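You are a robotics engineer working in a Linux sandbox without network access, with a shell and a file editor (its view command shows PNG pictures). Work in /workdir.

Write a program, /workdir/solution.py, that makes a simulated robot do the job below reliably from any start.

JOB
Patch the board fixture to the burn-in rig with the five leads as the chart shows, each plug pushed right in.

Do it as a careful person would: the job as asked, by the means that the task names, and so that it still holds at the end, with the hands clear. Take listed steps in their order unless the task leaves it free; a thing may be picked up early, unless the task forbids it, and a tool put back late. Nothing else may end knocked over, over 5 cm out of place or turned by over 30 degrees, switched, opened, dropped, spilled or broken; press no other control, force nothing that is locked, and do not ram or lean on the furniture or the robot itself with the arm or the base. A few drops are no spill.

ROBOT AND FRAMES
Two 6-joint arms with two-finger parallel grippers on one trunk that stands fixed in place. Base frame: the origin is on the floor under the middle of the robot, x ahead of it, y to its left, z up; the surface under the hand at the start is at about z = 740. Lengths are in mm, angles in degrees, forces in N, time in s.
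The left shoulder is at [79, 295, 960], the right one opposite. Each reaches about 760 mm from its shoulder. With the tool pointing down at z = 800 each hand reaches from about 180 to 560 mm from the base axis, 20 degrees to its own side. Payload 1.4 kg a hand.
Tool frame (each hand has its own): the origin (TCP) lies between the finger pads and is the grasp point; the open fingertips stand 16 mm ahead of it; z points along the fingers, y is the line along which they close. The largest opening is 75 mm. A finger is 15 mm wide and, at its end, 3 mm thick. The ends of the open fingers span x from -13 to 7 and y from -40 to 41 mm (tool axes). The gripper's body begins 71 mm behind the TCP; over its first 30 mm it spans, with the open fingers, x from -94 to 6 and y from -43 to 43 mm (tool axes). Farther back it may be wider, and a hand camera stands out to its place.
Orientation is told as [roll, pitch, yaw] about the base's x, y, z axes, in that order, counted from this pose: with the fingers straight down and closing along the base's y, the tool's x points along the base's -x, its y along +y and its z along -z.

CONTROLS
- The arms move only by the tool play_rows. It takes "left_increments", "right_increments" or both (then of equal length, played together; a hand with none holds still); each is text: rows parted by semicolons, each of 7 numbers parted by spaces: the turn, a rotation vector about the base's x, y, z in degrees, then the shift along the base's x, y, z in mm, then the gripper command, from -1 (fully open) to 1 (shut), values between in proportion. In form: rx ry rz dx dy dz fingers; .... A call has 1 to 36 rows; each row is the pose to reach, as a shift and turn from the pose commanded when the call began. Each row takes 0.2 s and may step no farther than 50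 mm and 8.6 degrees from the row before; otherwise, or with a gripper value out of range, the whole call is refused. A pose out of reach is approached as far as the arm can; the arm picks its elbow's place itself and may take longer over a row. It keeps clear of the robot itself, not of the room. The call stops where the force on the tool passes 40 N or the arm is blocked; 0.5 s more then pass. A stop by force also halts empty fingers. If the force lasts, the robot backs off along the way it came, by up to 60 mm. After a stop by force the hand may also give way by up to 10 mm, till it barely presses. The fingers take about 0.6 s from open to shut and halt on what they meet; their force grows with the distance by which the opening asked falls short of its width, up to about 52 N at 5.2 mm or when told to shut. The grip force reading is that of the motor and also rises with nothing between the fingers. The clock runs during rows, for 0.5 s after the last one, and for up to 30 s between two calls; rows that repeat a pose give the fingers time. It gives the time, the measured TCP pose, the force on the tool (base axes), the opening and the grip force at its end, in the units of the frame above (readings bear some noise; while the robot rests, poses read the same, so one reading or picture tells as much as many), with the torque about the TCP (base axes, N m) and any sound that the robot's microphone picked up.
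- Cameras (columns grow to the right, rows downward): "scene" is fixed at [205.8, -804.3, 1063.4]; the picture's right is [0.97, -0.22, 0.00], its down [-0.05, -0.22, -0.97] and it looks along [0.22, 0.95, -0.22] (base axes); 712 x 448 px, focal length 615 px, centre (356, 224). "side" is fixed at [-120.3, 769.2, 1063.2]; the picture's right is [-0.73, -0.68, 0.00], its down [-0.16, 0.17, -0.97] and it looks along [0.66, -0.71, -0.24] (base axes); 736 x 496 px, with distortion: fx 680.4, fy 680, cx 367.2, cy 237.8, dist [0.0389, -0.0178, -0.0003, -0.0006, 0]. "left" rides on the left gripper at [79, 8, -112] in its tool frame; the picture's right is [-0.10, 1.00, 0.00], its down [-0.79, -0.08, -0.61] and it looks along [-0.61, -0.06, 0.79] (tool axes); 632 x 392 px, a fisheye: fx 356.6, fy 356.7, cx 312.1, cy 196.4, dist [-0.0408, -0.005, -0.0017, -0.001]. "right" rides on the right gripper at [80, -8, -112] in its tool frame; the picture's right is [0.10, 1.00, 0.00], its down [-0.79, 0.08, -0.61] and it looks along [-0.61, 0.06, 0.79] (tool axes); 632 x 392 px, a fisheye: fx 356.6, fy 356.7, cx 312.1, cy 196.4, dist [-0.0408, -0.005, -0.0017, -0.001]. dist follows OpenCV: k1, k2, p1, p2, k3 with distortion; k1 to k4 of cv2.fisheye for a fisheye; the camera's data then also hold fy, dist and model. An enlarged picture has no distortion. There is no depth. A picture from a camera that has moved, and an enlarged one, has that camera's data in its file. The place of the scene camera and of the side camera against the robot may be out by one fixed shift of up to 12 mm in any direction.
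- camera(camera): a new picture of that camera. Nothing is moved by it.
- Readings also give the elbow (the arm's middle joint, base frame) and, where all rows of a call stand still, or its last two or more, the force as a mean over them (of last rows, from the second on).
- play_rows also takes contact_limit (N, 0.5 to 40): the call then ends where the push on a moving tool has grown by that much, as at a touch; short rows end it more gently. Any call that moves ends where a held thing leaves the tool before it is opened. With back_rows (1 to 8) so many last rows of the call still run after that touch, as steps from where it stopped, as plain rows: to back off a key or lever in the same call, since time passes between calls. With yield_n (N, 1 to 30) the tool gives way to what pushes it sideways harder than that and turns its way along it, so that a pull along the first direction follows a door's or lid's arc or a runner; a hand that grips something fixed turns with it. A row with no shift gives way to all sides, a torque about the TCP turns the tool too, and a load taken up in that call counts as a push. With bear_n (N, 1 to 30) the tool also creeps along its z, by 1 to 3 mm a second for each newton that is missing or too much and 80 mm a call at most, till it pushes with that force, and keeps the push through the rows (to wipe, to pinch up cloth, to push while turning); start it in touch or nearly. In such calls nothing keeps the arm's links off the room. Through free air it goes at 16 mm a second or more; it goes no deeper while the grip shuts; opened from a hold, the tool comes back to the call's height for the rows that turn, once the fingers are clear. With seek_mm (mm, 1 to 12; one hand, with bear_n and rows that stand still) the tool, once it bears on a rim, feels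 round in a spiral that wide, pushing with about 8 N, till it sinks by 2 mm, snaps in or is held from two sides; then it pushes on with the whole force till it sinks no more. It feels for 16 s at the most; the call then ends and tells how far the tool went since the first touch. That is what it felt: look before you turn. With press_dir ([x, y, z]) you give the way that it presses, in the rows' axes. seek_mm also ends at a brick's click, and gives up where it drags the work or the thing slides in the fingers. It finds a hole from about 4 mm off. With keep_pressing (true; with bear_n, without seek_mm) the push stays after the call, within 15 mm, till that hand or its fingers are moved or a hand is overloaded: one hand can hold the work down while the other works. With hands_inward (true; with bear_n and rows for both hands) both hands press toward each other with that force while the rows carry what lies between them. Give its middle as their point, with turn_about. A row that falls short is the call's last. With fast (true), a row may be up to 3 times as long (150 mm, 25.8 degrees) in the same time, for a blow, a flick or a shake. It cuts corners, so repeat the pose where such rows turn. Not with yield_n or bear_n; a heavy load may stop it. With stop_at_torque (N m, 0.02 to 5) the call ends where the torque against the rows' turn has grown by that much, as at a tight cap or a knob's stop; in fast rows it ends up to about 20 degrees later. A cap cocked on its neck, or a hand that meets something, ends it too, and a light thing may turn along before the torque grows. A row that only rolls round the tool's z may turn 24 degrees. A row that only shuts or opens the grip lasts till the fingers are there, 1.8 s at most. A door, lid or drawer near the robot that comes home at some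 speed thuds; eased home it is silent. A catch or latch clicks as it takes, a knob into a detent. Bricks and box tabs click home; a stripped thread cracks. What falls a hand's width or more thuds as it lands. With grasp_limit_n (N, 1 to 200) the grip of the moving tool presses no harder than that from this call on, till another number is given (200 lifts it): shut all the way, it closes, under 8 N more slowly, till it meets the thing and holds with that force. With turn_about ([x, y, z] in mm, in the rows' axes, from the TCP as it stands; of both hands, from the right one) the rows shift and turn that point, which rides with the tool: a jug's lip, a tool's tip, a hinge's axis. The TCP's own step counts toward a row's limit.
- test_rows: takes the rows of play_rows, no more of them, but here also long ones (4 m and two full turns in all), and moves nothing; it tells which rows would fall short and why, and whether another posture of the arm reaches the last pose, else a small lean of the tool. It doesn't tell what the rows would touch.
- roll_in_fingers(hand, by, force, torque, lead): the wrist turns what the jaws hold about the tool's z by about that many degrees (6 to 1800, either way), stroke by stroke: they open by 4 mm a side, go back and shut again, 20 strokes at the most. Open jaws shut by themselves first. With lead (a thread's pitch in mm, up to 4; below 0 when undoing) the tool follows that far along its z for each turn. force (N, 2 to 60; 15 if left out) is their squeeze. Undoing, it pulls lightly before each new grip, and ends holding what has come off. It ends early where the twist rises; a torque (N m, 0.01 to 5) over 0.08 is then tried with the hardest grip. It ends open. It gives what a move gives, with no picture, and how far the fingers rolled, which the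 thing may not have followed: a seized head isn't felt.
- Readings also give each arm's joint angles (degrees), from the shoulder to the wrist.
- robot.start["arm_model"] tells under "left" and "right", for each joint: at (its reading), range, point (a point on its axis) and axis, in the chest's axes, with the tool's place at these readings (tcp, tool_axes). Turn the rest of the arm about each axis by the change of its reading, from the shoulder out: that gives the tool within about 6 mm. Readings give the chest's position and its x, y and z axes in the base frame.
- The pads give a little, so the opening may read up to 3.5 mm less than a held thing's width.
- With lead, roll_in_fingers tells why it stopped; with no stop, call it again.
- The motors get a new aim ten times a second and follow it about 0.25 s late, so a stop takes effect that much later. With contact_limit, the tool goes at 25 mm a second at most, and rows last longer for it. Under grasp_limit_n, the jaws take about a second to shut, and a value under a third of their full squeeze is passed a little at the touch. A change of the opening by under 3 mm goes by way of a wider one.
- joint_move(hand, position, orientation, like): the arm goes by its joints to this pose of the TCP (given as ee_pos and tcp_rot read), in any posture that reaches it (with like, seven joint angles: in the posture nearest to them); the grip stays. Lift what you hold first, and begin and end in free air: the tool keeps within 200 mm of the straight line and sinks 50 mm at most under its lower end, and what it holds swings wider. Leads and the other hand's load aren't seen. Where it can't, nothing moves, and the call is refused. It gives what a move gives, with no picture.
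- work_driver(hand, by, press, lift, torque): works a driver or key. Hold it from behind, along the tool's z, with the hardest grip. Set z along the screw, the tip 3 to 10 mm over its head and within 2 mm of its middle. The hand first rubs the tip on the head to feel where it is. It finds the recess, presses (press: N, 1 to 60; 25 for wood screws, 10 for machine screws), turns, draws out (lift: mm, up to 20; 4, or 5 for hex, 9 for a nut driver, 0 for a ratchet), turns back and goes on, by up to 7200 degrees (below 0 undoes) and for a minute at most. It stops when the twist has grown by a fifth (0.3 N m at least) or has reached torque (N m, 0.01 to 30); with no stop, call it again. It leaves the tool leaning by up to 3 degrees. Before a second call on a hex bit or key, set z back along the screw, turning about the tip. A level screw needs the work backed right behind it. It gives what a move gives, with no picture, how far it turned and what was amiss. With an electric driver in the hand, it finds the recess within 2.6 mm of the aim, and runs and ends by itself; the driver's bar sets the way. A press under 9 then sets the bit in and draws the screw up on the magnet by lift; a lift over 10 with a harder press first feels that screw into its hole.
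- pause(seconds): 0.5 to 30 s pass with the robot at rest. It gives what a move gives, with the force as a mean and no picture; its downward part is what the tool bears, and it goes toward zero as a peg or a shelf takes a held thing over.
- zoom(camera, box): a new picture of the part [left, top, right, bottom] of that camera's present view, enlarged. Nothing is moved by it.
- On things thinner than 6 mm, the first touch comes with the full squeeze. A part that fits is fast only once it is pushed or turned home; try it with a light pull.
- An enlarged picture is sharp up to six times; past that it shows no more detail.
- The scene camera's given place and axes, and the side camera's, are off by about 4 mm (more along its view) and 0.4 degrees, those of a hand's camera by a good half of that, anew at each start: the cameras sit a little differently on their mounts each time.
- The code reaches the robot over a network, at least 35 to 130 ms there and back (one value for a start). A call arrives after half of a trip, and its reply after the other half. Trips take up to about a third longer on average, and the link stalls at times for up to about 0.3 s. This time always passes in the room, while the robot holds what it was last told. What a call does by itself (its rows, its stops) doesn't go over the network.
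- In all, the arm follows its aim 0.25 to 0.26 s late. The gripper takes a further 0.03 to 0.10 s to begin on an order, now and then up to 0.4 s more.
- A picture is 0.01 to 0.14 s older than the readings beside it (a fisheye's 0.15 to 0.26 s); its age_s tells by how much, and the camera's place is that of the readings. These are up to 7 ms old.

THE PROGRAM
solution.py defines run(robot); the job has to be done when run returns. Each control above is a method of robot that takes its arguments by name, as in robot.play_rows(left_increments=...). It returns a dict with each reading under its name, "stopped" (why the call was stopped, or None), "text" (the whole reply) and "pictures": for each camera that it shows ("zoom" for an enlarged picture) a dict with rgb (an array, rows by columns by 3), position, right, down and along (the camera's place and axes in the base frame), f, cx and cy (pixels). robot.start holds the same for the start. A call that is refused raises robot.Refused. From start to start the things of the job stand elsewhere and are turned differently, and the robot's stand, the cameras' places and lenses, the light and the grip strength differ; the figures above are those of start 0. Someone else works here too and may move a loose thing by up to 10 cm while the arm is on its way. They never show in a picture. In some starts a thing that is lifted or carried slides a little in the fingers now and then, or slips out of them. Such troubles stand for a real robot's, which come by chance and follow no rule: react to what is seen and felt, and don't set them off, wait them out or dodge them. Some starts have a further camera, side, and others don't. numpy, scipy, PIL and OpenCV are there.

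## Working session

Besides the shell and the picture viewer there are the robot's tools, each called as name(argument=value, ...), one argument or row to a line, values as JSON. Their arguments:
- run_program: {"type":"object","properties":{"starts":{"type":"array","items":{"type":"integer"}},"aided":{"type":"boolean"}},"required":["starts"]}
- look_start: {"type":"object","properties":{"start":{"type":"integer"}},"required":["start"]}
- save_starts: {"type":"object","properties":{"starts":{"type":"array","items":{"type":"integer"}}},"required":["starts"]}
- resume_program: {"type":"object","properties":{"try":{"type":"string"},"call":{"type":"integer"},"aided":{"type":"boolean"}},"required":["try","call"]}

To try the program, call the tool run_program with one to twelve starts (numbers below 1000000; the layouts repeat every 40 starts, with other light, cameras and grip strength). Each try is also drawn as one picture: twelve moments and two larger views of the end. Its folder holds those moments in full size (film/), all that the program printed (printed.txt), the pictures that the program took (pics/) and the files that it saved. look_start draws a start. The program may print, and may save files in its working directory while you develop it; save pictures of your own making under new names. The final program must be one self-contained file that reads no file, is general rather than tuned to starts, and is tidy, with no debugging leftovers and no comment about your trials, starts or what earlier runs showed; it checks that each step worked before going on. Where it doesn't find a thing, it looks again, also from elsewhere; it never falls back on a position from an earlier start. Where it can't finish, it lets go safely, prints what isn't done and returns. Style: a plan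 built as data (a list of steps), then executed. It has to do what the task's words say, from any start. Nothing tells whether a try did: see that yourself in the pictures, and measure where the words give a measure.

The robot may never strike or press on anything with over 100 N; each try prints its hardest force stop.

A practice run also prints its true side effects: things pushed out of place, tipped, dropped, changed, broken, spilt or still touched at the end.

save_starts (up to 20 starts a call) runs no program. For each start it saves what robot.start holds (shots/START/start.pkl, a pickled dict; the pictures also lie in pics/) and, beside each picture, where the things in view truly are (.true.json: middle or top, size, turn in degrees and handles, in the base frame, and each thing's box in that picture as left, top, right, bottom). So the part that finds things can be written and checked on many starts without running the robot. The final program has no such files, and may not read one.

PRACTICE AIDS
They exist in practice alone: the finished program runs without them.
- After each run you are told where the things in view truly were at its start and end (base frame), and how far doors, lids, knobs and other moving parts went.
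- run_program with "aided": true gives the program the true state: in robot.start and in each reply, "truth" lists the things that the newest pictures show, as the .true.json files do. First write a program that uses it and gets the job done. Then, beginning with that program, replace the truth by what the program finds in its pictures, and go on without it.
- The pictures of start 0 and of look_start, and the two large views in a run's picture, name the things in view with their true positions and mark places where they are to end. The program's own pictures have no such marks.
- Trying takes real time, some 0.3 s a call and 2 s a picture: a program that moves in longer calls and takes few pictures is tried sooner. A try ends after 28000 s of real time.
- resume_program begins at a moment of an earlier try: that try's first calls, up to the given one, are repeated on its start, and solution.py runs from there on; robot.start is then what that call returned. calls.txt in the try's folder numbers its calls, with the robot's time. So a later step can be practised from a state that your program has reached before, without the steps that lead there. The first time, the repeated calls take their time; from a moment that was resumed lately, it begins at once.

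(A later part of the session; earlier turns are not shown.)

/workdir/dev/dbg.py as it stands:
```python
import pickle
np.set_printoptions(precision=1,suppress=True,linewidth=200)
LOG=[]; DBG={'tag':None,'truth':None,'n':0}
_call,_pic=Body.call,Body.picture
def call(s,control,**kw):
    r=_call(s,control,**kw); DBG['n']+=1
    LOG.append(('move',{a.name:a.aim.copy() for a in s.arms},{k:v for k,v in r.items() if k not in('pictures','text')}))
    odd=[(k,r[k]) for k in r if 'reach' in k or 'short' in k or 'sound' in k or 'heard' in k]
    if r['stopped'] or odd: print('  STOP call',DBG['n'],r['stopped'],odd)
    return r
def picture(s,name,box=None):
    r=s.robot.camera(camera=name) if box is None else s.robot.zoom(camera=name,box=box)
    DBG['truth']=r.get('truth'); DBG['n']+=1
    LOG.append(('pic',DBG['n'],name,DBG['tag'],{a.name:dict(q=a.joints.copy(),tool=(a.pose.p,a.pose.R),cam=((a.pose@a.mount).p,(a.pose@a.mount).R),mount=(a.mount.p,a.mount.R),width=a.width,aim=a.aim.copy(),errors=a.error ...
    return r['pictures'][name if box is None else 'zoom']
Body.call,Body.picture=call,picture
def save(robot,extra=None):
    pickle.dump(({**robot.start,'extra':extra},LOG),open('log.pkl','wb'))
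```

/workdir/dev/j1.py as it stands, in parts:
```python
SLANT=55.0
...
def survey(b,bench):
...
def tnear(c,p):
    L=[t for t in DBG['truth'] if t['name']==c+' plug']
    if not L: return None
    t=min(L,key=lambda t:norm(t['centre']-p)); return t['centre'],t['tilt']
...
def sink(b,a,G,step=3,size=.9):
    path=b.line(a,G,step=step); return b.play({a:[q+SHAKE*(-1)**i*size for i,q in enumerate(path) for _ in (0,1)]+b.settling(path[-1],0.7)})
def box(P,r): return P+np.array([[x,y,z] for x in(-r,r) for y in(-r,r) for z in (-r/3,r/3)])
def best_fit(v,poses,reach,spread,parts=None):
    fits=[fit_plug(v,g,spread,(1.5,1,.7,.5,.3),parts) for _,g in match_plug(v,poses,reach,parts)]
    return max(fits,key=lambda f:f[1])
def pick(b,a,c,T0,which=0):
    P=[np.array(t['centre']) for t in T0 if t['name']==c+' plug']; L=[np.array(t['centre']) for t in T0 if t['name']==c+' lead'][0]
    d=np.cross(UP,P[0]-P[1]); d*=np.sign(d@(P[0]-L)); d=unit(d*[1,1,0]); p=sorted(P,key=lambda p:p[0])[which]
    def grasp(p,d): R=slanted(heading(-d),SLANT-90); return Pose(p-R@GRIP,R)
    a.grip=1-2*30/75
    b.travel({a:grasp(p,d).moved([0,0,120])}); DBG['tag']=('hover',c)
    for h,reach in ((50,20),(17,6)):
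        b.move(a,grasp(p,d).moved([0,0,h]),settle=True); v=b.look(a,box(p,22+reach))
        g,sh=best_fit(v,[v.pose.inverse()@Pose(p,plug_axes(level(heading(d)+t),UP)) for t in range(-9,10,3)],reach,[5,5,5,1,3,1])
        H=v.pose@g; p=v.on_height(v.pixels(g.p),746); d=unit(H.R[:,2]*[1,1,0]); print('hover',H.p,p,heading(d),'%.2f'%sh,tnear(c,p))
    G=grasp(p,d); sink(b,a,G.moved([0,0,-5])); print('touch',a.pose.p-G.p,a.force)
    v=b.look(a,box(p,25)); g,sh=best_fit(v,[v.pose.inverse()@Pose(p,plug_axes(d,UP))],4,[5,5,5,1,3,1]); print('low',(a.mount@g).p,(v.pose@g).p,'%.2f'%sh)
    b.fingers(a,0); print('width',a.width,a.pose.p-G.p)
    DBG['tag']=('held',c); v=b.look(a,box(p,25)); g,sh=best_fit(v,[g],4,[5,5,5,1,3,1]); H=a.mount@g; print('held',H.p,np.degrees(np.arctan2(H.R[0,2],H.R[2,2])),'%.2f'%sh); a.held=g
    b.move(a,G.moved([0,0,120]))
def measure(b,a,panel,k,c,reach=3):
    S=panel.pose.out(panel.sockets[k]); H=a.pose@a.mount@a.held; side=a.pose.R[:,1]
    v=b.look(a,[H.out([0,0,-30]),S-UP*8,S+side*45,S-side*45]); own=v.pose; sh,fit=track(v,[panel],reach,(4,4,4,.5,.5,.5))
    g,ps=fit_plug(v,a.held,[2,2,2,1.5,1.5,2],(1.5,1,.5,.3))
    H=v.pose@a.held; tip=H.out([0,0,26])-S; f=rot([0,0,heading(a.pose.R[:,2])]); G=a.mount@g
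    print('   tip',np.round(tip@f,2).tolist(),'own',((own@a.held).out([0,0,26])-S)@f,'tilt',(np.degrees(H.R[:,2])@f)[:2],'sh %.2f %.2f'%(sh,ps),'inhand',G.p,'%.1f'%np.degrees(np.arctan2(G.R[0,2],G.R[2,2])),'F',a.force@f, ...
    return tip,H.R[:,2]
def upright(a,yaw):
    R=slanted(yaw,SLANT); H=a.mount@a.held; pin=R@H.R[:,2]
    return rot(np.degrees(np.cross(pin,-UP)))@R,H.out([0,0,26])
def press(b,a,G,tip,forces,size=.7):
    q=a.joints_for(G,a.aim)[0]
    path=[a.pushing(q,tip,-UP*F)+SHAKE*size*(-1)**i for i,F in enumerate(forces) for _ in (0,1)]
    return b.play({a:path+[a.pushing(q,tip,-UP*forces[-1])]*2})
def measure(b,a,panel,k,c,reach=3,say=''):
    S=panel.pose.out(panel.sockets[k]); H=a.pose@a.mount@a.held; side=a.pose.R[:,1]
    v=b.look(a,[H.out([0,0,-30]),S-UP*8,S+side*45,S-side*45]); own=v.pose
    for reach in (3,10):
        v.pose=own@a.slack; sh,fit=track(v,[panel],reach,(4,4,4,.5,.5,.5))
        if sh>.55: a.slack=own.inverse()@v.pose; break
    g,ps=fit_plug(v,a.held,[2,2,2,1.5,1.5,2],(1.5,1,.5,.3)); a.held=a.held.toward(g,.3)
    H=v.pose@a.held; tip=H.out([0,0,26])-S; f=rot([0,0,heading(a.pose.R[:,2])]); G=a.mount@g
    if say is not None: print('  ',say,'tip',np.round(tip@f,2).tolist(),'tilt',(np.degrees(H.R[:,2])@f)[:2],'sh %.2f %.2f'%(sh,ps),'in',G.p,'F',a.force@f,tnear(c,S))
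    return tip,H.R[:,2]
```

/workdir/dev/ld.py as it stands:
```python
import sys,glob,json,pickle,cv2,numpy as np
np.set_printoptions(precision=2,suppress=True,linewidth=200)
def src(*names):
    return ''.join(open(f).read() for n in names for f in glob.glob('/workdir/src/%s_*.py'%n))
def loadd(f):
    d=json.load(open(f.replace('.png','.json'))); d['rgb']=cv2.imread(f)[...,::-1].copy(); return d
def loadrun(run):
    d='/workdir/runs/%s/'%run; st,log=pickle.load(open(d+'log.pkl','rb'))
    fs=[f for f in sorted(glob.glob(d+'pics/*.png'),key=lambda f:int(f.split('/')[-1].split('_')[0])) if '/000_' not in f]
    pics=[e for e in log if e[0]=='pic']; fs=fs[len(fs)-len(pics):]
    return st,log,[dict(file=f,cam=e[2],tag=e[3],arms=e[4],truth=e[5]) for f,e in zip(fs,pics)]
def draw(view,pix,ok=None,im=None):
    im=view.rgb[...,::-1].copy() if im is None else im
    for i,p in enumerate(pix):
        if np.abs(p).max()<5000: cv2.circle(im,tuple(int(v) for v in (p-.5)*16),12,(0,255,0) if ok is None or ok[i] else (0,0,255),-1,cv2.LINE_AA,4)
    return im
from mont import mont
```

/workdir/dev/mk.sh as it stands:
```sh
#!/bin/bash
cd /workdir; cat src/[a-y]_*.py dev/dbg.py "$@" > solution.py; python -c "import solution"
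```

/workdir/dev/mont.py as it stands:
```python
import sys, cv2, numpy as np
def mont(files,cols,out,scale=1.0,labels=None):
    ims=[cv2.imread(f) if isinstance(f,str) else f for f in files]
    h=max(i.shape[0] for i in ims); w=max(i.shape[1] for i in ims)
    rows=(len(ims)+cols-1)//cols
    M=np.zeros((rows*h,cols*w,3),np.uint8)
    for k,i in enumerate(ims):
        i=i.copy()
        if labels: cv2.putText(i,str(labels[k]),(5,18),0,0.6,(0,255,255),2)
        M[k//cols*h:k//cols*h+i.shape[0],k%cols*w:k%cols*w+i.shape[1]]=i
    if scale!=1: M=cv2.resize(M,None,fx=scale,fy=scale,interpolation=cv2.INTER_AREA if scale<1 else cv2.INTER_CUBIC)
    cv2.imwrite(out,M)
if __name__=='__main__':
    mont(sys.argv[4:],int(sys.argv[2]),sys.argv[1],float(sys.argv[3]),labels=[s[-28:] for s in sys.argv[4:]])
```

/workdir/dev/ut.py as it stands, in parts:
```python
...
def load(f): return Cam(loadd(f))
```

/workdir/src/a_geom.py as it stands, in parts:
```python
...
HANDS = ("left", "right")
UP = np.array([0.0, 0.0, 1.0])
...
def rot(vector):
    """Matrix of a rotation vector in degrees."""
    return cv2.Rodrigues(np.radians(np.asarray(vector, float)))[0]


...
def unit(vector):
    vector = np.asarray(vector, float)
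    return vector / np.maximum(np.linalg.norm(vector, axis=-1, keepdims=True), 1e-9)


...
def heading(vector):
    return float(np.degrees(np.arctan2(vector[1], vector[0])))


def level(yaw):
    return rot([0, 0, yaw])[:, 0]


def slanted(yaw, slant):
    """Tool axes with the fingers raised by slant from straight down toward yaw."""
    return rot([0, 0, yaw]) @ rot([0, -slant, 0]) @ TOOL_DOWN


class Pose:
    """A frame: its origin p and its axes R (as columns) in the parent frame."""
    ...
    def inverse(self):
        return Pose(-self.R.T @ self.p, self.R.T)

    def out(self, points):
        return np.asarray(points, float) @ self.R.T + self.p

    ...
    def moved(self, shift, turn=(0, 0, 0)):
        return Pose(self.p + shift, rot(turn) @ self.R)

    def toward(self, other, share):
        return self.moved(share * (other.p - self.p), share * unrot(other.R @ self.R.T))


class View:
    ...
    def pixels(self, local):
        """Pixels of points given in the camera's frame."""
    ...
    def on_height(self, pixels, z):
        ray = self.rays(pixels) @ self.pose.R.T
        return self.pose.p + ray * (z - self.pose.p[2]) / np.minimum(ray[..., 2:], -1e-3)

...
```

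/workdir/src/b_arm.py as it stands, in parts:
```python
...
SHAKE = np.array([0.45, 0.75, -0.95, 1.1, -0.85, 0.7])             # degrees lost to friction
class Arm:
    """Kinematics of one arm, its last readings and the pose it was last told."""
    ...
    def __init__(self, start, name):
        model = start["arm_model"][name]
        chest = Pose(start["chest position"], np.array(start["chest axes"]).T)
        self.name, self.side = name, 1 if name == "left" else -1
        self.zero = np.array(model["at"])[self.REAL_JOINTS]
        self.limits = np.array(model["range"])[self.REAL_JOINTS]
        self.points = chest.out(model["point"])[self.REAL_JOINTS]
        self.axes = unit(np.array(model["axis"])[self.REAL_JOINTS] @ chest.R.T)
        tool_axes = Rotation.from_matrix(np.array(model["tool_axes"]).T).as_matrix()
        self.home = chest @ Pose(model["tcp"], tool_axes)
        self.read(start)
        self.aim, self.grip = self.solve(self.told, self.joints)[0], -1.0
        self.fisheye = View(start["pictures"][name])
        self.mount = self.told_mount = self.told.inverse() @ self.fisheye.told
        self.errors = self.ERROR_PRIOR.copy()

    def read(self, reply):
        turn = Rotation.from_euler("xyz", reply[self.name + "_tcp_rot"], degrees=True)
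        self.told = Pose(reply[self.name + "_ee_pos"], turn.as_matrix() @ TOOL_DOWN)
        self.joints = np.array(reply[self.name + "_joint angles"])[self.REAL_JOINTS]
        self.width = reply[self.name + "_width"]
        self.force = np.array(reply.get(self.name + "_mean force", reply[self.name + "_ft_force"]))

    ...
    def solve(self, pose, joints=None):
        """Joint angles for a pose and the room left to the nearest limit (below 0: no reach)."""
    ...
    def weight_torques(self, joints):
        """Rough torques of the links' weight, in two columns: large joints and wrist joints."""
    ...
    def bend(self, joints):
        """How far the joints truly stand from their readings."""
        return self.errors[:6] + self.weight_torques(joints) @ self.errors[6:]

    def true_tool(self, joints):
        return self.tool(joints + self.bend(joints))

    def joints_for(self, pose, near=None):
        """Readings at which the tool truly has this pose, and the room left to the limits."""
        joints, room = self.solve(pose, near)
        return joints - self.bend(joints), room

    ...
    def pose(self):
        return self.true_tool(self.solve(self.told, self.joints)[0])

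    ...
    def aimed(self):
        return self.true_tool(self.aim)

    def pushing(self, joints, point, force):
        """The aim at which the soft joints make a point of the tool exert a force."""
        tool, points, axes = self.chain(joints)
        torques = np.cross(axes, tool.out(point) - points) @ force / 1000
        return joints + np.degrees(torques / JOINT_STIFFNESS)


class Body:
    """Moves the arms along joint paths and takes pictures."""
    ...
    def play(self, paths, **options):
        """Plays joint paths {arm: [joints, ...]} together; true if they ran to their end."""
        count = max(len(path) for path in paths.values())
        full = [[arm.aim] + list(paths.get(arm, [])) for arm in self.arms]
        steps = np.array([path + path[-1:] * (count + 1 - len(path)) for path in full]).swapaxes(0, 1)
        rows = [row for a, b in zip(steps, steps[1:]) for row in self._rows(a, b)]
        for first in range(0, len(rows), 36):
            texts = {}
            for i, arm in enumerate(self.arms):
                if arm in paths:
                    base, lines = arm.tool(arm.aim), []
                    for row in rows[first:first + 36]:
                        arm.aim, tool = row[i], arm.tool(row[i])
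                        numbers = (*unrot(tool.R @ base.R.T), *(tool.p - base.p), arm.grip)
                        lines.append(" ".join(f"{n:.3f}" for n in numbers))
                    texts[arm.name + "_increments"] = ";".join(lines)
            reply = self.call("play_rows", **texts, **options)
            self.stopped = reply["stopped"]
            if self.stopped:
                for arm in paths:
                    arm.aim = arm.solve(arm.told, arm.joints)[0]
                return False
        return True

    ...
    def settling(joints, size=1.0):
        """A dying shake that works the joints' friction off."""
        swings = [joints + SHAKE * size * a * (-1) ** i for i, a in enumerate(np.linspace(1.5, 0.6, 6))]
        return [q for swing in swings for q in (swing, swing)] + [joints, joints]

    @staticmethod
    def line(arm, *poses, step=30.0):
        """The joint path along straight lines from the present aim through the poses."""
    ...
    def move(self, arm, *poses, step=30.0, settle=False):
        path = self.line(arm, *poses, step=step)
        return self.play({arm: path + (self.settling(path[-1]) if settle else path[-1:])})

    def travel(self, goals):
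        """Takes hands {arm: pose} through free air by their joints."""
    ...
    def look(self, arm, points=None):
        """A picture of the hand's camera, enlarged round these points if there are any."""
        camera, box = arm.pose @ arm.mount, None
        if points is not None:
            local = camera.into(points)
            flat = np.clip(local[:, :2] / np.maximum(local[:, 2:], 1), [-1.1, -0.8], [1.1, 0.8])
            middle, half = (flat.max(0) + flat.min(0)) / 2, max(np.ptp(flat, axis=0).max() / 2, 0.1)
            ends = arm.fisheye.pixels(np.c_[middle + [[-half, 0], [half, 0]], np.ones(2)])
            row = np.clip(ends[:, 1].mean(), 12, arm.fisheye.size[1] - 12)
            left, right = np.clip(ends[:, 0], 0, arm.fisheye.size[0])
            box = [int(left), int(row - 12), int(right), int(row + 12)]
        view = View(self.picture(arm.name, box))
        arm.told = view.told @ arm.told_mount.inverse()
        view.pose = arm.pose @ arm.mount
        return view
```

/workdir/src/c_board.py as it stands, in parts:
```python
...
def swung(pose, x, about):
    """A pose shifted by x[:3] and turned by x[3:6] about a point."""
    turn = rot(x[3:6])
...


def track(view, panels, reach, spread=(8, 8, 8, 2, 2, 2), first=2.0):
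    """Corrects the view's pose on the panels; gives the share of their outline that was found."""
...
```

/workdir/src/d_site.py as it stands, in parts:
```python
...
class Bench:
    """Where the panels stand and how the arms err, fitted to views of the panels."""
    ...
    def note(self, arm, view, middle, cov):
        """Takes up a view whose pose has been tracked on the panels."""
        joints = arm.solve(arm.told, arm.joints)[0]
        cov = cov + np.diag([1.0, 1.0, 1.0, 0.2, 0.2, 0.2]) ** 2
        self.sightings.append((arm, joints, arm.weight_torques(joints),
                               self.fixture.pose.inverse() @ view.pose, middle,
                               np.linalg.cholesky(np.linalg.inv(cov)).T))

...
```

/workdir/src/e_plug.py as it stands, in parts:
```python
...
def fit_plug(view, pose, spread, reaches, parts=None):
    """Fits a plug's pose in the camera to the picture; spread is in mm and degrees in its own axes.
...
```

View /workdir/dev/m1.png

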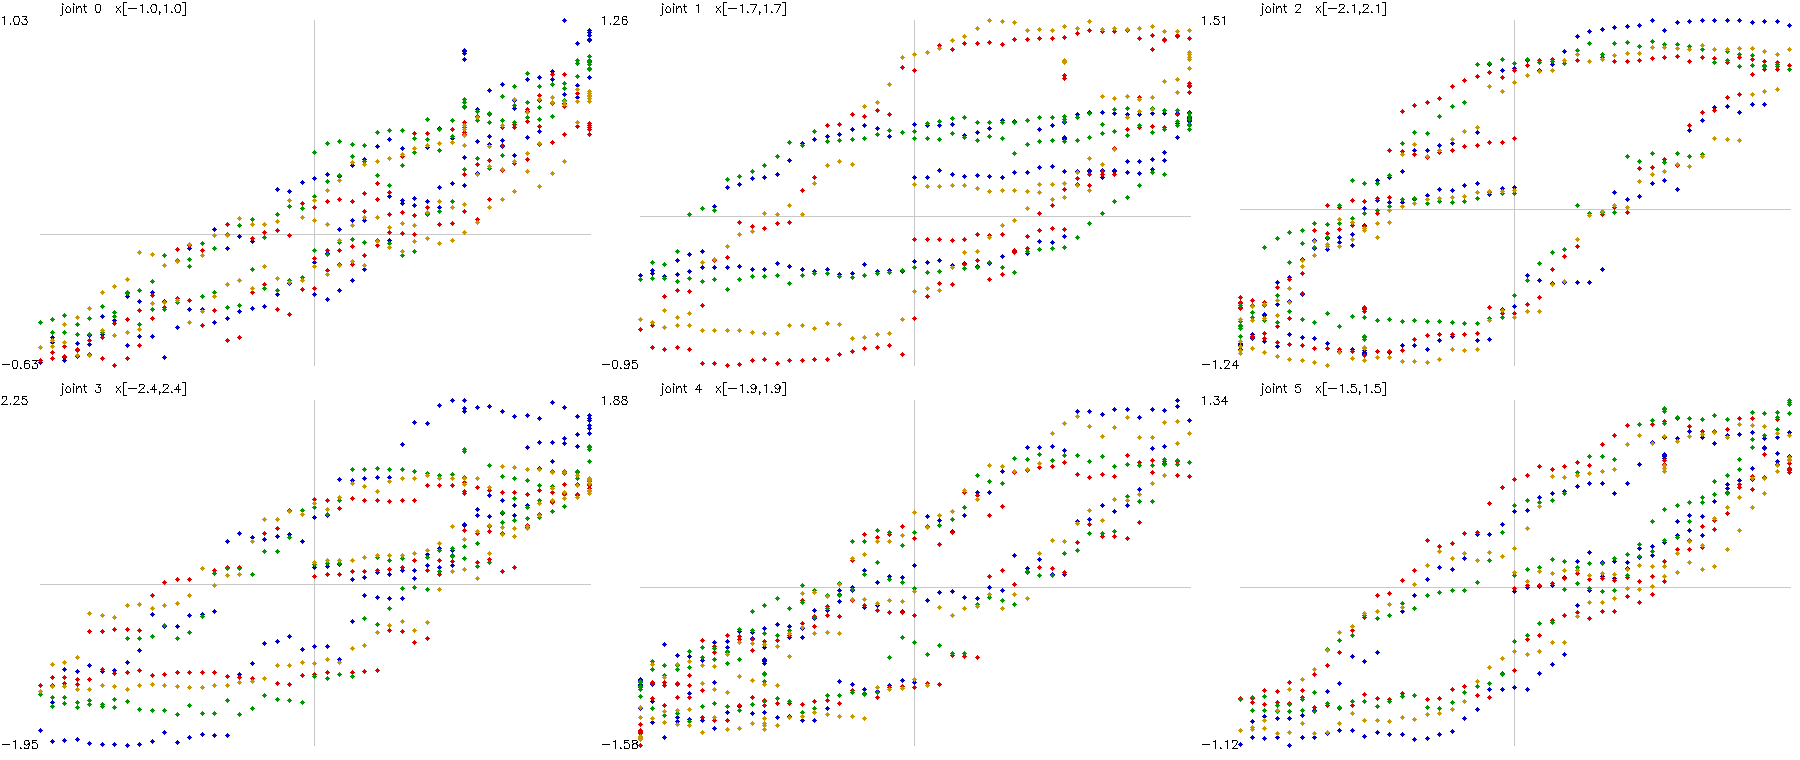

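```bash
cd /workdir; python - <<'E'
import re
s=open('src/b_arm.py').read()
s=s.replace('''        self.errors = self.ERROR_PRIOR.copy()
''','''        self.errors, self.droop = self.ERROR_PRIOR.copy(), np.zeros(6)
''')
s=s.replace('''        self.joints = np.array(reply[self.name + "_joint angles"])[self.REAL_JOINTS]
''','''        self.joints = self.solve(self.told, np.array(reply[self.name + "_joint angles"])[self.REAL_JOINTS])[0]
''')
s=s.replace('''        self.aim, self.grip = self.solve(self.told, self.joints)[0], -1.0''','''        self.aim, self.grip = self.joints, -1.0''')
s=s.replace('''        """Readings at which the tool truly has this pose, and the room left to the limits."""
        joints, room = self.solve(pose, near)
        return joints - self.bend(joints), room''','''        """The aim at which the tool truly rests at this pose, and the room left to the limits."""
        joints, room = self.solve(pose, near)
        return joints - self.bend(joints) - self.droop, room''')
s=s.replace('''        return self.true_tool(self.solve(self.told, self.joints)[0])''','''        return self.true_tool(self.joints)''')
s=s.replace('''        return self.true_tool(self.aim)''','''        return self.true_tool(self.aim + self.droop)''')
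s=s.replace('''                    arm.aim = arm.solve(arm.told, arm.joints)[0]''','''                    arm.aim = arm.joints''')
s=s.replace('''        swings = [joints + SHAKE * size * a * (-1) ** i for i, a in enumerate(np.linspace(1.5, 0.6, 6))]
        return [q for swing in swings for q in (swing, swing)] + [joints, joints]
''','''        return Body.shaken([joints] * 10, size * np.linspace(1.3, 0.7, 10)) + [joints, joints]

    @staticmethod
    def shaken(path, sizes):
        swings = np.array(path) + np.outer(sizes * (-1) ** np.arange(len(path)), SHAKE)
        return list(np.repeat(swings, 2, 0))
''')
s=s.replace('''        return self.play({arm: path + (self.settling(path[-1]) if settle else path[-1:])})
''','''        done = self.play({arm: path + (self.settling(path[-1]) if settle else path[-1:])})
        if done and settle:
            arm.droop += 0.45 * (np.clip(arm.joints - arm.aim, -0.8, 0.8) - arm.droop)
        return done
''')
s=s.replace('''        arm.told = view.told @ arm.told_mount.inverse()
''','''        arm.joints = arm.solve(view.told @ arm.told_mount.inverse(), arm.joints)[0]
''')
open('src/b_arm.py','w').write(s)
s=open('src/d_site.py').read()
s=s.replace('''        joints = arm.solve(arm.told, arm.joints)[0]
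''','').replace("self.sightings.append((arm, joints, arm.weight_torques(joints),","self.sightings.append((arm, arm.joints, arm.weight_torques(arm.joints),")
open('src/d_site.py','w').write(s)
E
python - <<'E'
s=open('/workdir/dev/j1.py').read()
s=s[:s.index('def measure')]+'''def upright(a,yaw):
    R=slanted(yaw,SLANT); H=a.mount@a.held; pin=R@H.R[:,2]
    return rot(np.degrees(np.cross(pin,-UP)))@R,H.out([0,0,26])
def measure(b,a,panel,k,c,learn=0,say=''):
    S=panel.pose.out(panel.sockets[k]); H=a.pose@a.mount@a.held; side=a.pose.R[:,1]
    v=b.look(a,[H.out([0,0,-30]),S-UP*8,S+side*45,S-side*45]); own=v.pose
    for reach in (3,10):
        v.pose=own@a.slack; sh,fit=track(v,[panel],reach,(4,4,4,.5,.5,.5))
        if sh>.55: a.slack=own.inverse()@v.pose; break
    g,ps=fit_plug(v,a.held,[2,2,2,1.5,1.5,2],(1.5,1,.5,.3)); a.held=a.held.toward(g,learn)
    H=v.pose@a.held; tip=H.out([0,0,26])-S; f=rot([0,0,heading(a.pose.R[:,2])]); G=a.mount@g
    if say is not None: print('  ',say,'tip',np.round(tip@f,2).tolist(),'tilt',(np.degrees(H.R[:,2])@f)[:2],'sh %.2f %.2f'%(sh,ps),'in',G.p,'F',a.force@f,tnear(c,S))
    now=a.pose; return swung(now,np.r_[-tip,np.degrees(np.cross(H.R[:,2],a.wantpin))],(now@a.mount@a.held).out([0,0,26])),tip@f
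def stroke(b,a,G,depths,forces,size=.9):
    tip=(a.mount@a.held).out([0,0,26])
    path=[a.pushing(a.joints_for(G.moved([0,0,-d]),a.aim)[0],tip,-UP*F) for d,F in zip(depths,forces)]
    return b.play({a:b.shaken(path,size)+path[-1:]*2})
def seat(b,a,panel,k,c,yaw,tilt=0):
    a.slack=Pose([0,0,0],np.eye(3)); a.wantpin=rot(rot([0,0,yaw])@[0,tilt,0])@-UP
    S=panel.pose.out(panel.sockets[k]); R,tip=upright(a,yaw); G=Pose(S-R@tip,R); DBG['tag']=('insert',c,panel.count,k); u=level(yaw)
    b.move(a,G.moved([0,0,50])); b.move(a,G.moved([0,0,18]),settle=True)
    G,t=measure(b,a,panel,k,c,.5,'high')
    for n,ahead in enumerate((-.7,-.7,1,-2.5,2.5,-4)):
        b.move(a,G.moved([0,0,7]),settle=True); G,t=measure(b,a,panel,k,c,.4,'hover')
        stroke(b,a,G.moved(u*ahead),[-5,-4,-3,-2,-1.3,-.6,0,.6,1.2,1.8,2.4,3,3.3,3.6,4,4,4],[0]*11+[1,2,3,4,5,5])
        G2,t=measure(b,a,panel,k,c,0,'try%d'%n)
        if t[2]<-2: break
    else: return False
    for F in (6,8,10):
        d=np.linspace(-t[2],16,10); stroke(b,a,G2,[*d,16,16],[F]*12); G2,t=measure(b,a,panel,k,c,0,'push%d'%F)
        if t[2]<-13.4: break
    return G2
'''
s=s.replace("path=b.line(a,G,step=step); return b.play({a:[q+SHAKE*(-1)**i*size for i,q in enumerate(path) for _ in (0,1)]+b.settling(path[-1],0.7)})","path=b.line(a,G,step=step); return b.play({a:b.shaken(path,size)+b.settling(path[-1],.85)[8:]})")
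s=s.replace("p=v.on_height(v.pixels(g.p),746); d=unit(H.R[:,2]*[1,1,0]); print('hover',H.p,p,","p=H.p; d=unit(H.R[:,2]*[1,1,0]); print('hover',H.p,").replace("G.moved([0,0,-5])); print('touch'","G.moved([0,0,-.5])); print('touch'")
s=s.replace("g,sh=best_fit(v,[g],4,[5,5,5,1,3,1]); H=a.mount@g; print","g,sh=fit_plug(v,g,[1,1,2,1,2,1],(2,1.5,1,.5,.3),['pin','relief','front','rear','tip','end']); H=a.mount@g; print")
open('/workdir/dev/j1.py','w').write(s)
E
cat > dev/x2.py <<'E'
def run(robot):
    b=Body(robot); bench=Bench(b); L,R=b.arms
    try:
        T0=robot.start['truth']; survey(b,bench)
        a,c,panel,yaw=L,'blue',bench.fixture,-20
        pick(b,a,c,T0)
        S=panel.pose.out(panel.sockets[3]); b.travel({a:Pose(S+[0,60,160],slanted(yaw,SLANT))})
        for panel,k,yaw,tilt in ((bench.fixture,3,-20,0),(bench.fixture,4,-20,4),(bench.fixture,2,-20,-4),(bench.rig,4,-42,0),(bench.rig,6,-35,2)):
            print('SEAT',panel.count,k,tilt); G=seat(b,a,panel,k,c,yaw,tilt)
            if G:
                stroke(b,a,G,[15,14,14,14],[3,0,0,0],.7); measure(b,a,panel,k,c,0,'relax')
                stroke(b,a,G,[14]*6,[-1,-2,-3,-3,-3,-3],.7); measure(b,a,panel,k,c,0,'pull3')
                for F in (5,8):
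                    stroke(b,a,G,np.linspace(14,4,10),[-F]*10); G,t=measure(b,a,panel,k,c,0,'pull%d'%F)
                    if t[2]>-7: break
                stroke(b,a,G,np.linspace(-t[2],-6,8),np.linspace(-F,0,8))
            b.move(a,a.pose.moved([0,0,60]))
    finally: save(robot,[(p.pose.p,p.pose.R) for p in bench.panels])
E
dev/mk.sh dev/j1.py dev/x2.py
```

```text
(no output)
```

run_program(
  starts=[0],
  aided=true,
)

```text
start 0: the program ran to its end; ended at 403 s after 154 calls; force stops 0; side effects: patch blue lead b is still touched; picture: runs/018_start0/film.png
truly, at the start (base frame, mm): red lead middle [262.0, -232.0, 743.0]; red plug middle [327.0, -152.0, 746.0], turned -66.0 degrees; red plug middle [288.0, -132.0, 746.0], turned -58.0 degrees; black lead middle [560.0, 399.0, 743.0]; black plug middle [537.0, 298.0, 746.0], turned -119.0 degrees; black plug middle [497.0, 317.0, 746.0], turned -109.0 degrees; yellow lead middle [214.0, 323.0, 743.0]; yellow plug middle [278.0, 242.0, 746.0], turned -52.0 degrees; yellow plug middle [238.0, 222.0, 746.0], turned -113.0 degrees; blue lead middle [415.0, 331.0, 743.0]; blue plug middle [410.0, 228.0, 746.0], turned -99.0 degrees; blue plug middle [367.0, 239.0, 746.0], turned -132.0 degrees; white lead middle [466.0, -233.0, 743.0]; white plug middle [530.0, -151.0, 746.0], turned -85.0 degrees; white plug middle [491.0, -132.0, 746.0], turned -81.0 degrees
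truly, at the end (base frame, mm): red lead middle [262.0, -232.0, 743.0]; red plug middle [327.0, -152.0, 746.0], turned -66.0 degrees; red plug middle [288.0, -132.0, 746.0], turned -58.0 degrees; black lead middle [560.0, 399.0, 743.0]; black plug middle [537.0, 298.0, 746.0], turned -119.0 degrees; black plug middle [497.0, 317.0, 746.0], turned -109.0 degrees; yellow lead middle [214.0, 323.0, 743.0]; yellow plug middle [278.0, 242.0, 746.0], turned -52.0 degrees; yellow plug middle [238.0, 222.0, 746.0], turned -113.0 degrees; blue lead middle [534.0, 204.0, 829.0]; blue plug middle [428.0, 209.0, 748.0], turned -94.0 degrees; blue plug middle [501.0, 183.0, 875.0], turned 143.0 degrees; white lead middle [466.0, -233.0, 743.0]; white plug middle [530.0, -151.0, 746.0], turned -85.0 degrees; white plug middle [491.0, -132.0, 746.0], turned -81.0 degrees; patch chart middle [714.0, 32.0, 873.0], turned -77.0 degrees
] tilt [1.2 0.8] sh 0.65 0.66 in [-1.3 -0.  16.1] F [-1.7 -0.2  7.5] ([505.0, 106.0, 813.0], 0)
  STOP call 115 None [('heard', 'snap')]
   push8 tip [0.84, 0.18, -13.72] tilt [0.4 0.4] sh 0.68 0.49 in [ 0.5 -0.1 14.4] F [1.1 0.2 6.3] ([505.0, 106.0, 808.0], 1)
   relax tip [1.16, 0.23, -13.73] tilt [0.5 0.4] sh 0.67 0.49 in [ 0.5  0.  14.3] F [-1.1 -1.8  0.4] ([505.0, 106.0, 808.0], 1)
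   pull3 tip [1.03, 0.23, -13.74] tilt [0.5 0.3] sh 0.68 0.51 in [-1.2 -0.3 16.1] F [-1.9 -0.4 -2.2] ([505.0, 106.0, 808.0], 1)
   pull5 tip [1.09, 0.13, -13.74] tilt [0.1 0.1] sh 0.68 0.52 in [ 0.4  0.1 14.7] F [ 2.2  0.8 -8.3] ([505.0, 106.0, 808.0], 1)
   pull8 tip [1.12, 0.24, -11.93] tilt [0.3 0.1] sh 0.64 0.61 in [-1.3 -0.1 16.2] F [ 0.1  0.5 -8.7] ([506.0, 106.0, 810.0], 1)
  STOP call 125 None [('heard', 'pop')]
SEAT 7 6 2
   high tip [4.88, 1.19, 20.65] tilt [ 0.5 -0.3] sh 0.72 0.75 in [-1.5 -0.1 16.5] F [ 0.4 -0.4  0.3] ([510.0, 177.0, 843.0], 1)
   hover tip [-1.74, 1.15, 5.94] tilt [-2.  0.] sh 0.71 0.81 in [-1.3 -0.1 16.3] F [-0.4 -0.1 -1.1] ([505.0, 180.0, 828.0], 3)
   try0 tip [-1.09, -0.02, -1.19] tilt [-2.   0.2] sh 0.72 0.76 in [-0.7 -0.  15.4] F [ 0.5 -0.2  4.7] ([505.0, 178.0, 821.0], 3)
   hover tip [-0.26, -1.09, -0.47] tilt [-2.3 -0.2] sh 0.76 0.78 in [-1.5 -0.1 16.6] F [ 0.7  0.6 -1.5] ([504.0, 178.0, 822.0], 4)
   try1 tip [-2.5, 0.05, -0.66] tilt [-2.2 -0.1] sh 0.70 0.72 in [-0.5  0.  15.1] F [-1.9 -0.2  5. ] ([504.0, 179.0, 822.0], 3)
   hover tip [-3.32, -0.59, 3.24] tilt [-2.8 -0.5] sh 0.80 0.72 in [-1.2 -0.  16. ] F [ 1.5  0.2 -1.2] ([503.0, 180.0, 826.0], 4)
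   try2 tip [-0.47, -0.32, -1.42] tilt [-2.2 -0. ] sh 0.73 0.76 in [-0.8 -0.  15.5] F [ 1.4 -0.1  4.2] ([505.0, 178.0, 821.0], 3)
   hover tip [-0.32, -1.69, 2.98] tilt [-2.2 -0.3] sh 0.74 0.75 in [-1.4 -0.1 16.4] F [-0.1  0.9 -1.1] ([504.0, 177.0, 825.0], 4)
   try3 tip [-5.94, -1.3, -0.32] tilt [-2.2  0.1] sh 0.77 0.73 in [-1.1 -0.1 16. ] F [-1.7 -0.1  4.9] ([500.0, 180.0, 822.0], 3)
   hover tip [-0.02, 0.57, 7.43] tilt [-1.9  0. ] sh 0.77 0.80 in [-1.4 -0.1 16.4] F [ 0.5 -0.5 -0.6] ([505.0, 179.0, 830.0], 3)
   try4 tip [0.6, -0.3, -1.85] tilt [-2.4 -0.1] sh 0.71 0.78 in [-0.9 -0.  15.7] F [1.2 0.6 3.6] ([506.0, 178.0, 821.0], 4)
   hover tip [-2.49, -2.03, 4.46] tilt [-2.2 -0.1] sh 0.77 0.75 in [-1.3 -0.1 16.1] F [-0.5 -0.3 -0.5] ([502.0, 178.0, 827.0], 4)
   try5 tip [-6.75, 0.56, -0.52] tilt [-2.3 -0.1] sh 0.75 0.77 in [-0.9 -0.1 15.7] F [ 0.8 -0.5  4.2] ([500.0, 183.0, 822.0], 4)
```

```bash
cd /workdir/runs/018_start0; cat printed.txt | cut -c1-190 | head -42
```

```text
fix [408.   78.6 770.9] 1.612853211439882 gap [101.8   0.   25.1]
hover [360.5 248.3 739.3] -104.66938691166355 0.80 ([367.0, 239.0, 746.0], 90)
hover [360.  248.8 739.4] -104.27736251386263 0.77 ([367.0, 239.0, 746.0], 90)
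touch [ 0.6 -0.3  1.9] [-1.7 -0.5 -0.2]
low [-1.4  1.5 16.4] [359.4 248.9 739.4] 0.77
width 10.9 [ 0.6 -0.5  2. ]
held [-1.5  0.5 16.4] 54.27475514144411 0.47
SEAT 5 3 0
   high tip [1.69, 1.2, 15.34] tilt [-0.5 -0.9] sh 0.76 0.73 in [-1.6 -0.1 16.5] F [-0.9  0.3  0.7] ([405.0, 111.0, 813.0], 2)
   hover tip [-0.75, -0.89, 5.15] tilt [-0.7 -0.2] sh 0.77 0.59 in [-1.2 -0.1 16.1] F [-0.   0.3  0.3] ([402.0, 110.0, 803.0], 2)
   try0 tip [0.88, 0.18, -4.38] tilt [-0.2  0.1] sh 0.75 0.66 in [-1.  -0.1 16. ] F [ 2.  -0.4  3.8] ([403.0, 110.0, 794.0], 1)
  STOP call 50 None [('heard', 'snap')]
   push6 tip [1.46, 0.09, -14.24] tilt [ 0.5 -0. ] sh 0.62 0.44 in [-0.2 -0.  15. ] F [ 0.5 -0.4  4.5] ([403.0, 110.0, 784.0], 0)
   relax tip [1.15, 0.02, -14.2] tilt [0.5 0. ] sh 0.64 0.35 in [-0.4 -0.5 15.3] F [-0.4  0.6 -1. ] ([403.0, 110.0, 784.0], 0)
   pull3 tip [0.96, 0.07, -14.16] tilt [ 0.5 -0. ] sh 0.64 0.49 in [-0.2  0.  15.1] F [-1.5  0.5 -0.8] ([403.0, 110.0, 784.0], 0)
   pull5 tip [1.18, 0.02, -10.39] tilt [ 0.2 -0. ] sh 0.72 0.46 in [ 0.4 -0.  14.5] F [ 1.6  0.4 -9.4] ([403.0, 110.0, 788.0], 1)
  STOP call 58 None [('heard', 'pop')]
   pull8 tip [1.5, 0.06, -3.02] tilt [ 1.1 -0.2] sh 0.74 0.70 in [-0.9 -0.  15.7] F [-5.4  0.7 -3.2] ([403.0, 110.0, 795.0], 1)
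SEAT 5 4 4
   high tip [4.39, 2.32, 15.39] tilt [ 0.2 -0.4] sh 0.77 0.81 in [-1.6 -0.1 16.6] F [-0.3  1.1  0.2] ([408.0, 151.0, 813.0], 1)
   hover tip [-1.47, -0.09, 5.97] tilt [-4.4 -0.1] sh 0.80 0.81 in [-1.4 -0.1 16.2] F [-0.9 -0.2  0. ] ([403.0, 150.0, 804.0], 5)
   try0 tip [0.21, -0.0, -4.03] tilt [-4.  -0.1] sh 0.73 0.63 in [-1.  -0.1 15.9] F [1.9 0.3 2.9] ([405.0, 149.0, 794.0], 4)
   push6 tip [0.23, -0.07, -12.19] tilt [-3.5 -0.1] sh 0.70 0.51 in [-1.3 -0.1 16.2] F [-2.3  0.1  8. ] ([404.0, 150.0, 786.0], 4)
  STOP call 71 None [('heard', 'snap')]
   push8 tip [0.13, 0.06, -13.27] tilt [-3.6  0.2] sh 0.73 0.47 in [-2.  -0.1 17. ] F [-1.4 -0.6  8.6] ([404.0, 149.0, 785.0], 4)
   push10 tip [0.51, -0.08, -13.82] tilt [-3.9 -0.2] sh 0.71 0.48 in [-2.1 -0.1 17.1] F [-1.  -0.5 10.2] ([404.0, 150.0, 784.0], 4)
   relax tip [0.32, -0.03, -13.65] tilt [-3.6  0.2] sh 0.80 0.51 in [-2.2 -0.1 17.2] F [ 0.   0.4 -0.6] ([404.0, 149.0, 784.0], 4)
   pull3 tip [0.11, -0.01, -13.67] tilt [-3.7  0.2] sh 0.77 0.51 in [-2.  -0.1 17. ] F [-2.8  1.2 -1.5] ([404.0, 149.0, 784.0], 4)
   pull5 tip [0.15, 0.04, -13.44] tilt [-4.4  0.2] sh 0.82 0.48 in [-2.  -0.1 16.8] F [  5.9   0.  -15.8] ([404.0, 149.0, 785.0], 5)
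  STOP call 81 None [('heard', 'pop')]
   pull8 tip [37.6, -1.97, 39.48] tilt [ 6.1 -0.4] sh 0.83 0.80 in [-1.5 -0.1 16.5] F [ 0.3 -0.8 -1.1] ([425.0, 203.0, 750.0], 71)
SEAT 5 2 -4
   high tip [3.8, 0.92, 18.41] tilt [0.7 0. ] sh 0.79 0.73 in [-1.5 -0.1 16.5] F [-1.5  0.4 -0.3] ([406.0, 70.0, 816.0], 0)
   hover tip [-1.23, 0.61, 6.89] tilt [3.8 0.1] sh 0.75 0.65 in [ 0.5  0.  14.6] F [-0.6 -0.   0.4] ([401.0, 71.0, 805.0], 4)
   try0 tip [-0.08, 2.59, -9.93] tilt [4.3 0.5] sh 0.13 0.61 in [-1.3 -0.1 16.2] F [ 0.5 -0.4  3.8] ([402.0, 70.0, 791.0], 3)
   push6 tip [-4.47, -0.18, -11.47] tilt [ 3.  -0.4] sh 0.30 0.57 in [ 0.6  0.4 14. ] F [-0.2  0.2  7.5] ([402.0, 70.0, 786.0], 3)
  STOP call 94 None [('heard', 'snap')]
   push8 tip [-3.88, 3.73, -19.54] tilt [4.2 0.8] sh 0.31 0.48 in [-0.5  0.  15.3] F [-7.8  0.9 15.6] ([402.0, 70.0, 784.0], 4)
   relax tip [-1.02, -0.71, -14.21] tilt [3.4 0.8] sh 0.25 0.56 in [-0.1  0.2 15. ] F [-5.1  1.1  3.8] ([402.0, 70.0, 784.0], 3)
   pull3 tip [5.25, 6.22, -16.92] tilt [3.  2.1] sh 0.27 0.53 in [ 0.6  0.4 13.9] F [-2.5  1.6 -1. ] ([402.0, 70.0, 784.0], 3)
   pull5 tip [-1.05, -0.04, -8.58] tilt [3.1 1. ] sh 0.48 0.56 in [-1.2 -0.1 16.1] F [ 0.7  1.2 -6.4] ([402.0, 70.0, 790.0], 2)
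   pull8 tip [2.75, 10.48, -8.62] tilt [5.1 0.2] sh 0.20 0.57 in [-0.8 -0.  15.6] F [-5.5  0.7 -5.4] ([402.0, 71.0, 792.0], 3)
```

```bash
cd /workdir/dev; cat > u7.py <<'E'
from ld import *
exec(src('a','b'))
st=pickle.load(open('/workdir/shots/0/start.pkl','rb'))
A,B=[Arm(st,n) for n in HANDS]
for H in ((300,60),(300,150),(330,220),(270,150),(260,220)):
  for z in (1190,1240):
    print('H',H,z,'B radial',round(heading(np.array([*H,0])-B.points[0])),[ (y,int(min(B.solve(Pose(np.array([*H,z-340])-level(y)*d,slanted(y,55)))[1] for d in (10,110)))) for y in (10,30,50,70,90)])
    for tilt in (35,50,65,80,95):
        print('   tilt',tilt,' '.join('%4d'%max(-99,A.solve(Pose(np.array([*H,z])+level(h)*40,slanted(h+180,-tilt)))[1]) for h in range(-60,-190,-15)))
E
python u7.py
```

```text
H (300, 60) 1190 B radial 56 [(10, 35), (30, 26), (50, 14), (70, 17), (90, 33)]
   tilt 35  -45  -27   -9  -17    0  -22  -41  -58  -72
   tilt 50  -47  -30  -10   -3  -26   -8  -30  -51  -68
   tilt 65  -51  -38  -19   10  -22  -51  -14  -36  -54
   tilt 80  -57  -51  -40   -8  -32  -61  -76  -14  -32
   tilt 95  -64  -66  -72  -90  -94  -80  -82  -87  -98
H (300, 60) 1240 B radial 56 [(10, 35), (30, 32), (50, 21), (70, 23), (90, 39)]
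   tilt 35  -45  -27   -1  -20  -41  -61  -80  -96  -99
   tilt 50  -47  -30  -10  -19  -15  -43  -65  -85  -99
   tilt 65  -51  -38  -19    0  -65  -21  -45  -65  -83
   tilt 80  -57  -51  -40   -8  -45  -99  -17  -37  -55
   tilt 95  -64  -66  -72  -90  -99  -91  -99  -99  -20
H (300, 150) 1190 B radial 62 [(10, 35), (30, 47), (50, 33), (70, 32), (90, 44)]
   tilt 35  -27   -8  -15  -28  -41   -9  -19  -30  -40
   tilt 50  -29   -8   -5  -23  -40  -79   -7  -21  -33
   tilt 65  -37  -15    5  -24  -44  -99  -69   -6  -17
   tilt 80  -50  -38    4  -35  -54  -99  -70  -99  -83
   tilt 95  -67  -73  -30  -82  -72  -72  -74  -99  -99
H (300, 150) 1240 B radial 62 [(10, 35), (30, 47), (50, 38), (70, 37), (90, 49)]
   tilt 35  -27  -20  -36  -13  -27  -42  -57  -68  -77
   tilt 50  -29   -8  -18  -40  -15  -25  -42  -56  -67
   tilt 65  -37  -15   -6  -37  -91    0  -19  -35  -47
   tilt 80  -50  -38    4  -47  -66  -76  -85   -3  -18
   tilt 95  -67  -73  -42  -93  -83  -83  -99  -88  -92
H (330, 220) 1190 B radial 63 [(10, 36), (30, 49), (50, 52), (70, 50), (90, 54)]
   tilt 35   -7  -15  -28  -42   -4  -19  -30  -39  -49
   tilt 50   -7   -6  -24  -40  -79   -7  -21  -32  -39
   tilt 65  -14    4  -25  -44  -99  -69   -3  -16  -24
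   tilt 80  -37    7  -36  -55  -99  -70  -99  -83  -92
   tilt 95  -73  -28  -81  -72  -72  -74  -99  -99  -99
H (330, 220) 1240 B radial 63 [(10, 36), (30, 49), (50, 56), (70, 54), (90, 54)]
   tilt 35  -20  -36  -13  -27  -42  -56  -68  -76  -82
   tilt 50   -7  -19  -41   -7  -25  -42  -55  -66  -73
   tilt 65  -14   -7  -38  -92    0  -19  -34  -46  -53
   tilt 80  -37    7  -48  -67  -76  -85   -3  -17  -25
   tilt 95  -73  -39  -92  -82  -83  -99  -88  -92  -95
H (270, 150) 1190 B radial 65 [(10, -132), (30, -139), (50, 31), (70, 28), (90, 38)]
   tilt 35  -30  -10  -14  -25  -36  -48   -1  -14  -22
   tilt 50  -32  -10   -4  -21  -36  -49  -86   -1  -12
   tilt 65  -38  -17    5  -22  -41  -53  -99  -99  -77
   tilt 80  -51  -39    1  -33  -51  -60  -99  -70  -74
   tilt 95  -66  -72  -32  -82  -70  -69  -70  -72  -99
H (270, 150) 1240 B radial 65 [(10, -129), (30, -133), (50, 36), (70, 33), (90, 43)]
   tilt 35  -30  -18  -30  -49  -16  -28  -40  -50  -66
   tilt 50  -32  -10  -17  -36  -54  -16  -21  -35  -46
   tilt 65  -38  -17   -5  -34  -54  -68  -93  -12  -24
   tilt 80  -51  -39    1  -44  -63  -99  -78  -84  -91
   tilt 95  -66  -72  -95  -93  -81  -80  -81  -99  -99
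H (260, 220) 1190 B radial 69 [(10, -152), (30, -151), (50, -154), (70, 42), (90, 49)]
   tilt 35   -8  -17  -27  -36  -44  -51  -57  -64    0
   tilt 50   -4  -12  -26  -38  -47  -54  -60  -65  -94
   tilt 65   -7   -8  -30  -43  -51  -57  -99  -66  -99
   tilt 80  -30   -2  -41  -52  -57  -61  -99  -99  -69
   tilt 95  -75   -9  -73  -66  -65  -66  -99  -68  -69
H (260, 220) 1240 B radial 69 [(10, -152), (30, -147), (50, -148), (70, 46), (90, 54)]
   tilt 35  -21  -32  -44  -57   -8  -21  -29  -35  -40
   tilt 50   -7  -24  -39  -52  -63  -75   -8  -18  -24
   tilt 65   -7  -19  -41  -55  -64  -71  -99  -99  -96
   tilt 80  -30  -13  -53  -63  -69  -99  -99  -79  -81
   tilt 95  -75  -20  -84  -77  -76  -99  -78  -79  -80
```

```bash
cd /workdir/dev; cat > u7.py <<'E'
from ld import *
exec(src('a','b'))
st=pickle.load(open('/workdir/shots/0/start.pkl','rb'))
A,B=[Arm(st,n) for n in HANDS]
def hang(h,up,rho):
    R=slanted(h+180,-35-up); pin=R@[.819,0,.574]
    return rot(pin*rho)@R
for H in ((300,60),(340,100),(320,180),(380,220)):
  for z in (1150,1200):
    print('H',H,z,'A radial',round(heading(np.array([*H,0])-A.points[0])),'B radial',round(heading(np.array([*H,0])-B.points[0])))
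    for up in (0,20,40):
      for rho in (-30,-60):
        print('   up',up,'rho',rho,' '.join('%4d'%max(-99,A.solve(Pose(np.array([*H,z])+level(h)*40,hang(h,up,rho)))[1]) for h in range(-30,-170,-15)))
E
python u7.py
```

```text
H (300, 60) 1150 A radial -45 B radial 56
   up 0 rho -30  -37  -55  -75  -97  -23  -63  -17  -36  -51  -63
   up 0 rho -60  -18  -42  -77  -99  -37  -47  -33  -51  -65  -73
   up 20 rho -30  -39  -52  -71  -98   -9  -81  -79  -17  -37  -52
   up 20 rho -60  -17  -31  -73  -17  -28  -99  -11  -31  -46  -56
   up 40 rho -30  -41  -47  -55  -76   -3  -99  -61  -74  -10  -31
   up 40 rho -60  -16  -12    4  -99  -99  -99  -99   -3  -24  -33
H (300, 60) 1200 A radial -45 B radial 56
   up 0 rho -30  -37  -55  -75  -97   -5  -30  -51  -69  -84  -95
   up 0 rho -60  -18  -42  -77  -99  -37  -47  -61  -80  -94  -99
   up 20 rho -30  -39  -52  -71  -98  -69  -53  -23  -45  -64  -79
   up 20 rho -60  -17  -31  -73  -17  -28   -5  -33  -53  -69  -80
   up 40 rho -30  -41  -47  -55  -76  -14  -99  -99  -10  -35  -51
   up 40 rho -60  -16  -12    4  -40  -99  -96  -83  -25  -39  -49
H (340, 100) 1150 A radial -36 B radial 55
   up 0 rho -30  -48  -67  -89  -16  -36  -15  -33  -50  -63  -71
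   up 0 rho -60  -31  -62  -99  -34  -43  -53  -49  -65  -75  -79
   up 20 rho -30  -46  -63  -86   -6  -78  -49   -9  -34  -51  -63
   up 20 rho -60  -24  -50  -22  -23  -99   -1  -28  -46  -58  -64
   up 40 rho -30  -44  -51  -65  -99  -36  -99  -99  -15  -30  -43
   up 40 rho -60  -14   -6  -90  -99  -99  -99    0  -24  -35  -40
H (340, 100) 1200 A radial -36 B radial 55
   up 0 rho -30  -48  -67  -89  -50  -24  -47  -66  -83  -95  -99
   up 0 rho -60  -31  -62  -99  -34  -43  -53  -78  -94  -99  -99
   up 20 rho -30  -46  -63  -86  -10  -71  -17  -41  -61  -78  -90
   up 20 rho -60  -24  -50  -13  -23  -95  -30  -50  -68  -82  -88
   up 40 rho -30  -44  -51  -65  -99  -48  -70   -9  -32  -50  -63
   up 40 rho -60  -14   -6  -80  -99  -97  -87  -22  -39  -51  -57
H (320, 180) 1150 A radial -25 B radial 62
   up 0 rho -30  -65  -88  -99  -27  -40  -52   -1  -13  -22  -26
   up 0 rho -60  -64  -99  -99  -43  -53  -92   -8  -20  -25  -25
   up 20 rho -30  -62  -86  -99  -22  -39  -50  -60  -86   -8  -16
   up 20 rho -60  -53  -19  -24  -35  -99  -70  -77  -87   -6   -7
   up 40 rho -30  -51  -66  -99  -31  -48  -57  -63  -99  -99  -79
   up 40 rho -60   -5  -99  -99  -99  -99  -72  -76  -99  -81  -99
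H (320, 180) 1200 A radial -25 B radial 62
   up 0 rho -30  -65  -88  -99  -73   -4  -21  -35  -47  -55  -59
   up 0 rho -60  -64  -99  -99  -43  -53  -25  -38  -48  -53  -53
   up 20 rho -30  -62  -86  -99  -35  -52  -90   -8  -25  -36  -43
   up 20 rho -60  -53  -14  -24  -35  -99  -86   -9  -23  -30  -31
   up 40 rho -30  -51  -66  -99  -43  -59  -68  -99  -84   -6  -15
   up 40 rho -60   -5  -59  -99  -99  -99  -99  -99  -99  -99  -98
H (380, 220) 1150 A radial -14 B radial 58
   up 0 rho -30  -77  -99  -24  -42  -10  -30  -44  -55  -61  -63
   up 0 rho -60  -81  -99  -38  -48  -27  -44  -57  -64  -65  -61
   up 20 rho -30  -73  -99  -12  -84  -54   -8  -29  -44  -54  -58
   up 20 rho -60  -81  -18  -29  -99  -91  -23  -38  -47  -50  -47
   up 40 rho -30  -56  -81  -10  -99  -60  -99   -4  -23  -33  -38
   up 40 rho -60    0  -99  -99  -99  -99  -99  -19  -24  -27  -22
H (380, 220) 1200 A radial -14 B radial 58
   up 0 rho -30  -77  -99    0  -25  -46  -63  -77  -87  -93  -95
   up 0 rho -60  -81  -99  -38  -48  -55  -72  -85  -92  -93  -88
   up 20 rho -30  -73  -99  -25  -52  -17  -39  -57  -71  -80  -84
   up 20 rho -60  -81  -18  -29  -94  -26  -45  -60  -70  -73  -69
   up 40 rho -30  -56  -81  -22  -99  -99   -5  -27  -43  -53  -58
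   up 40 rho -60    3  -99  -99  -98  -89  -17  -31  -40  -42  -38
```

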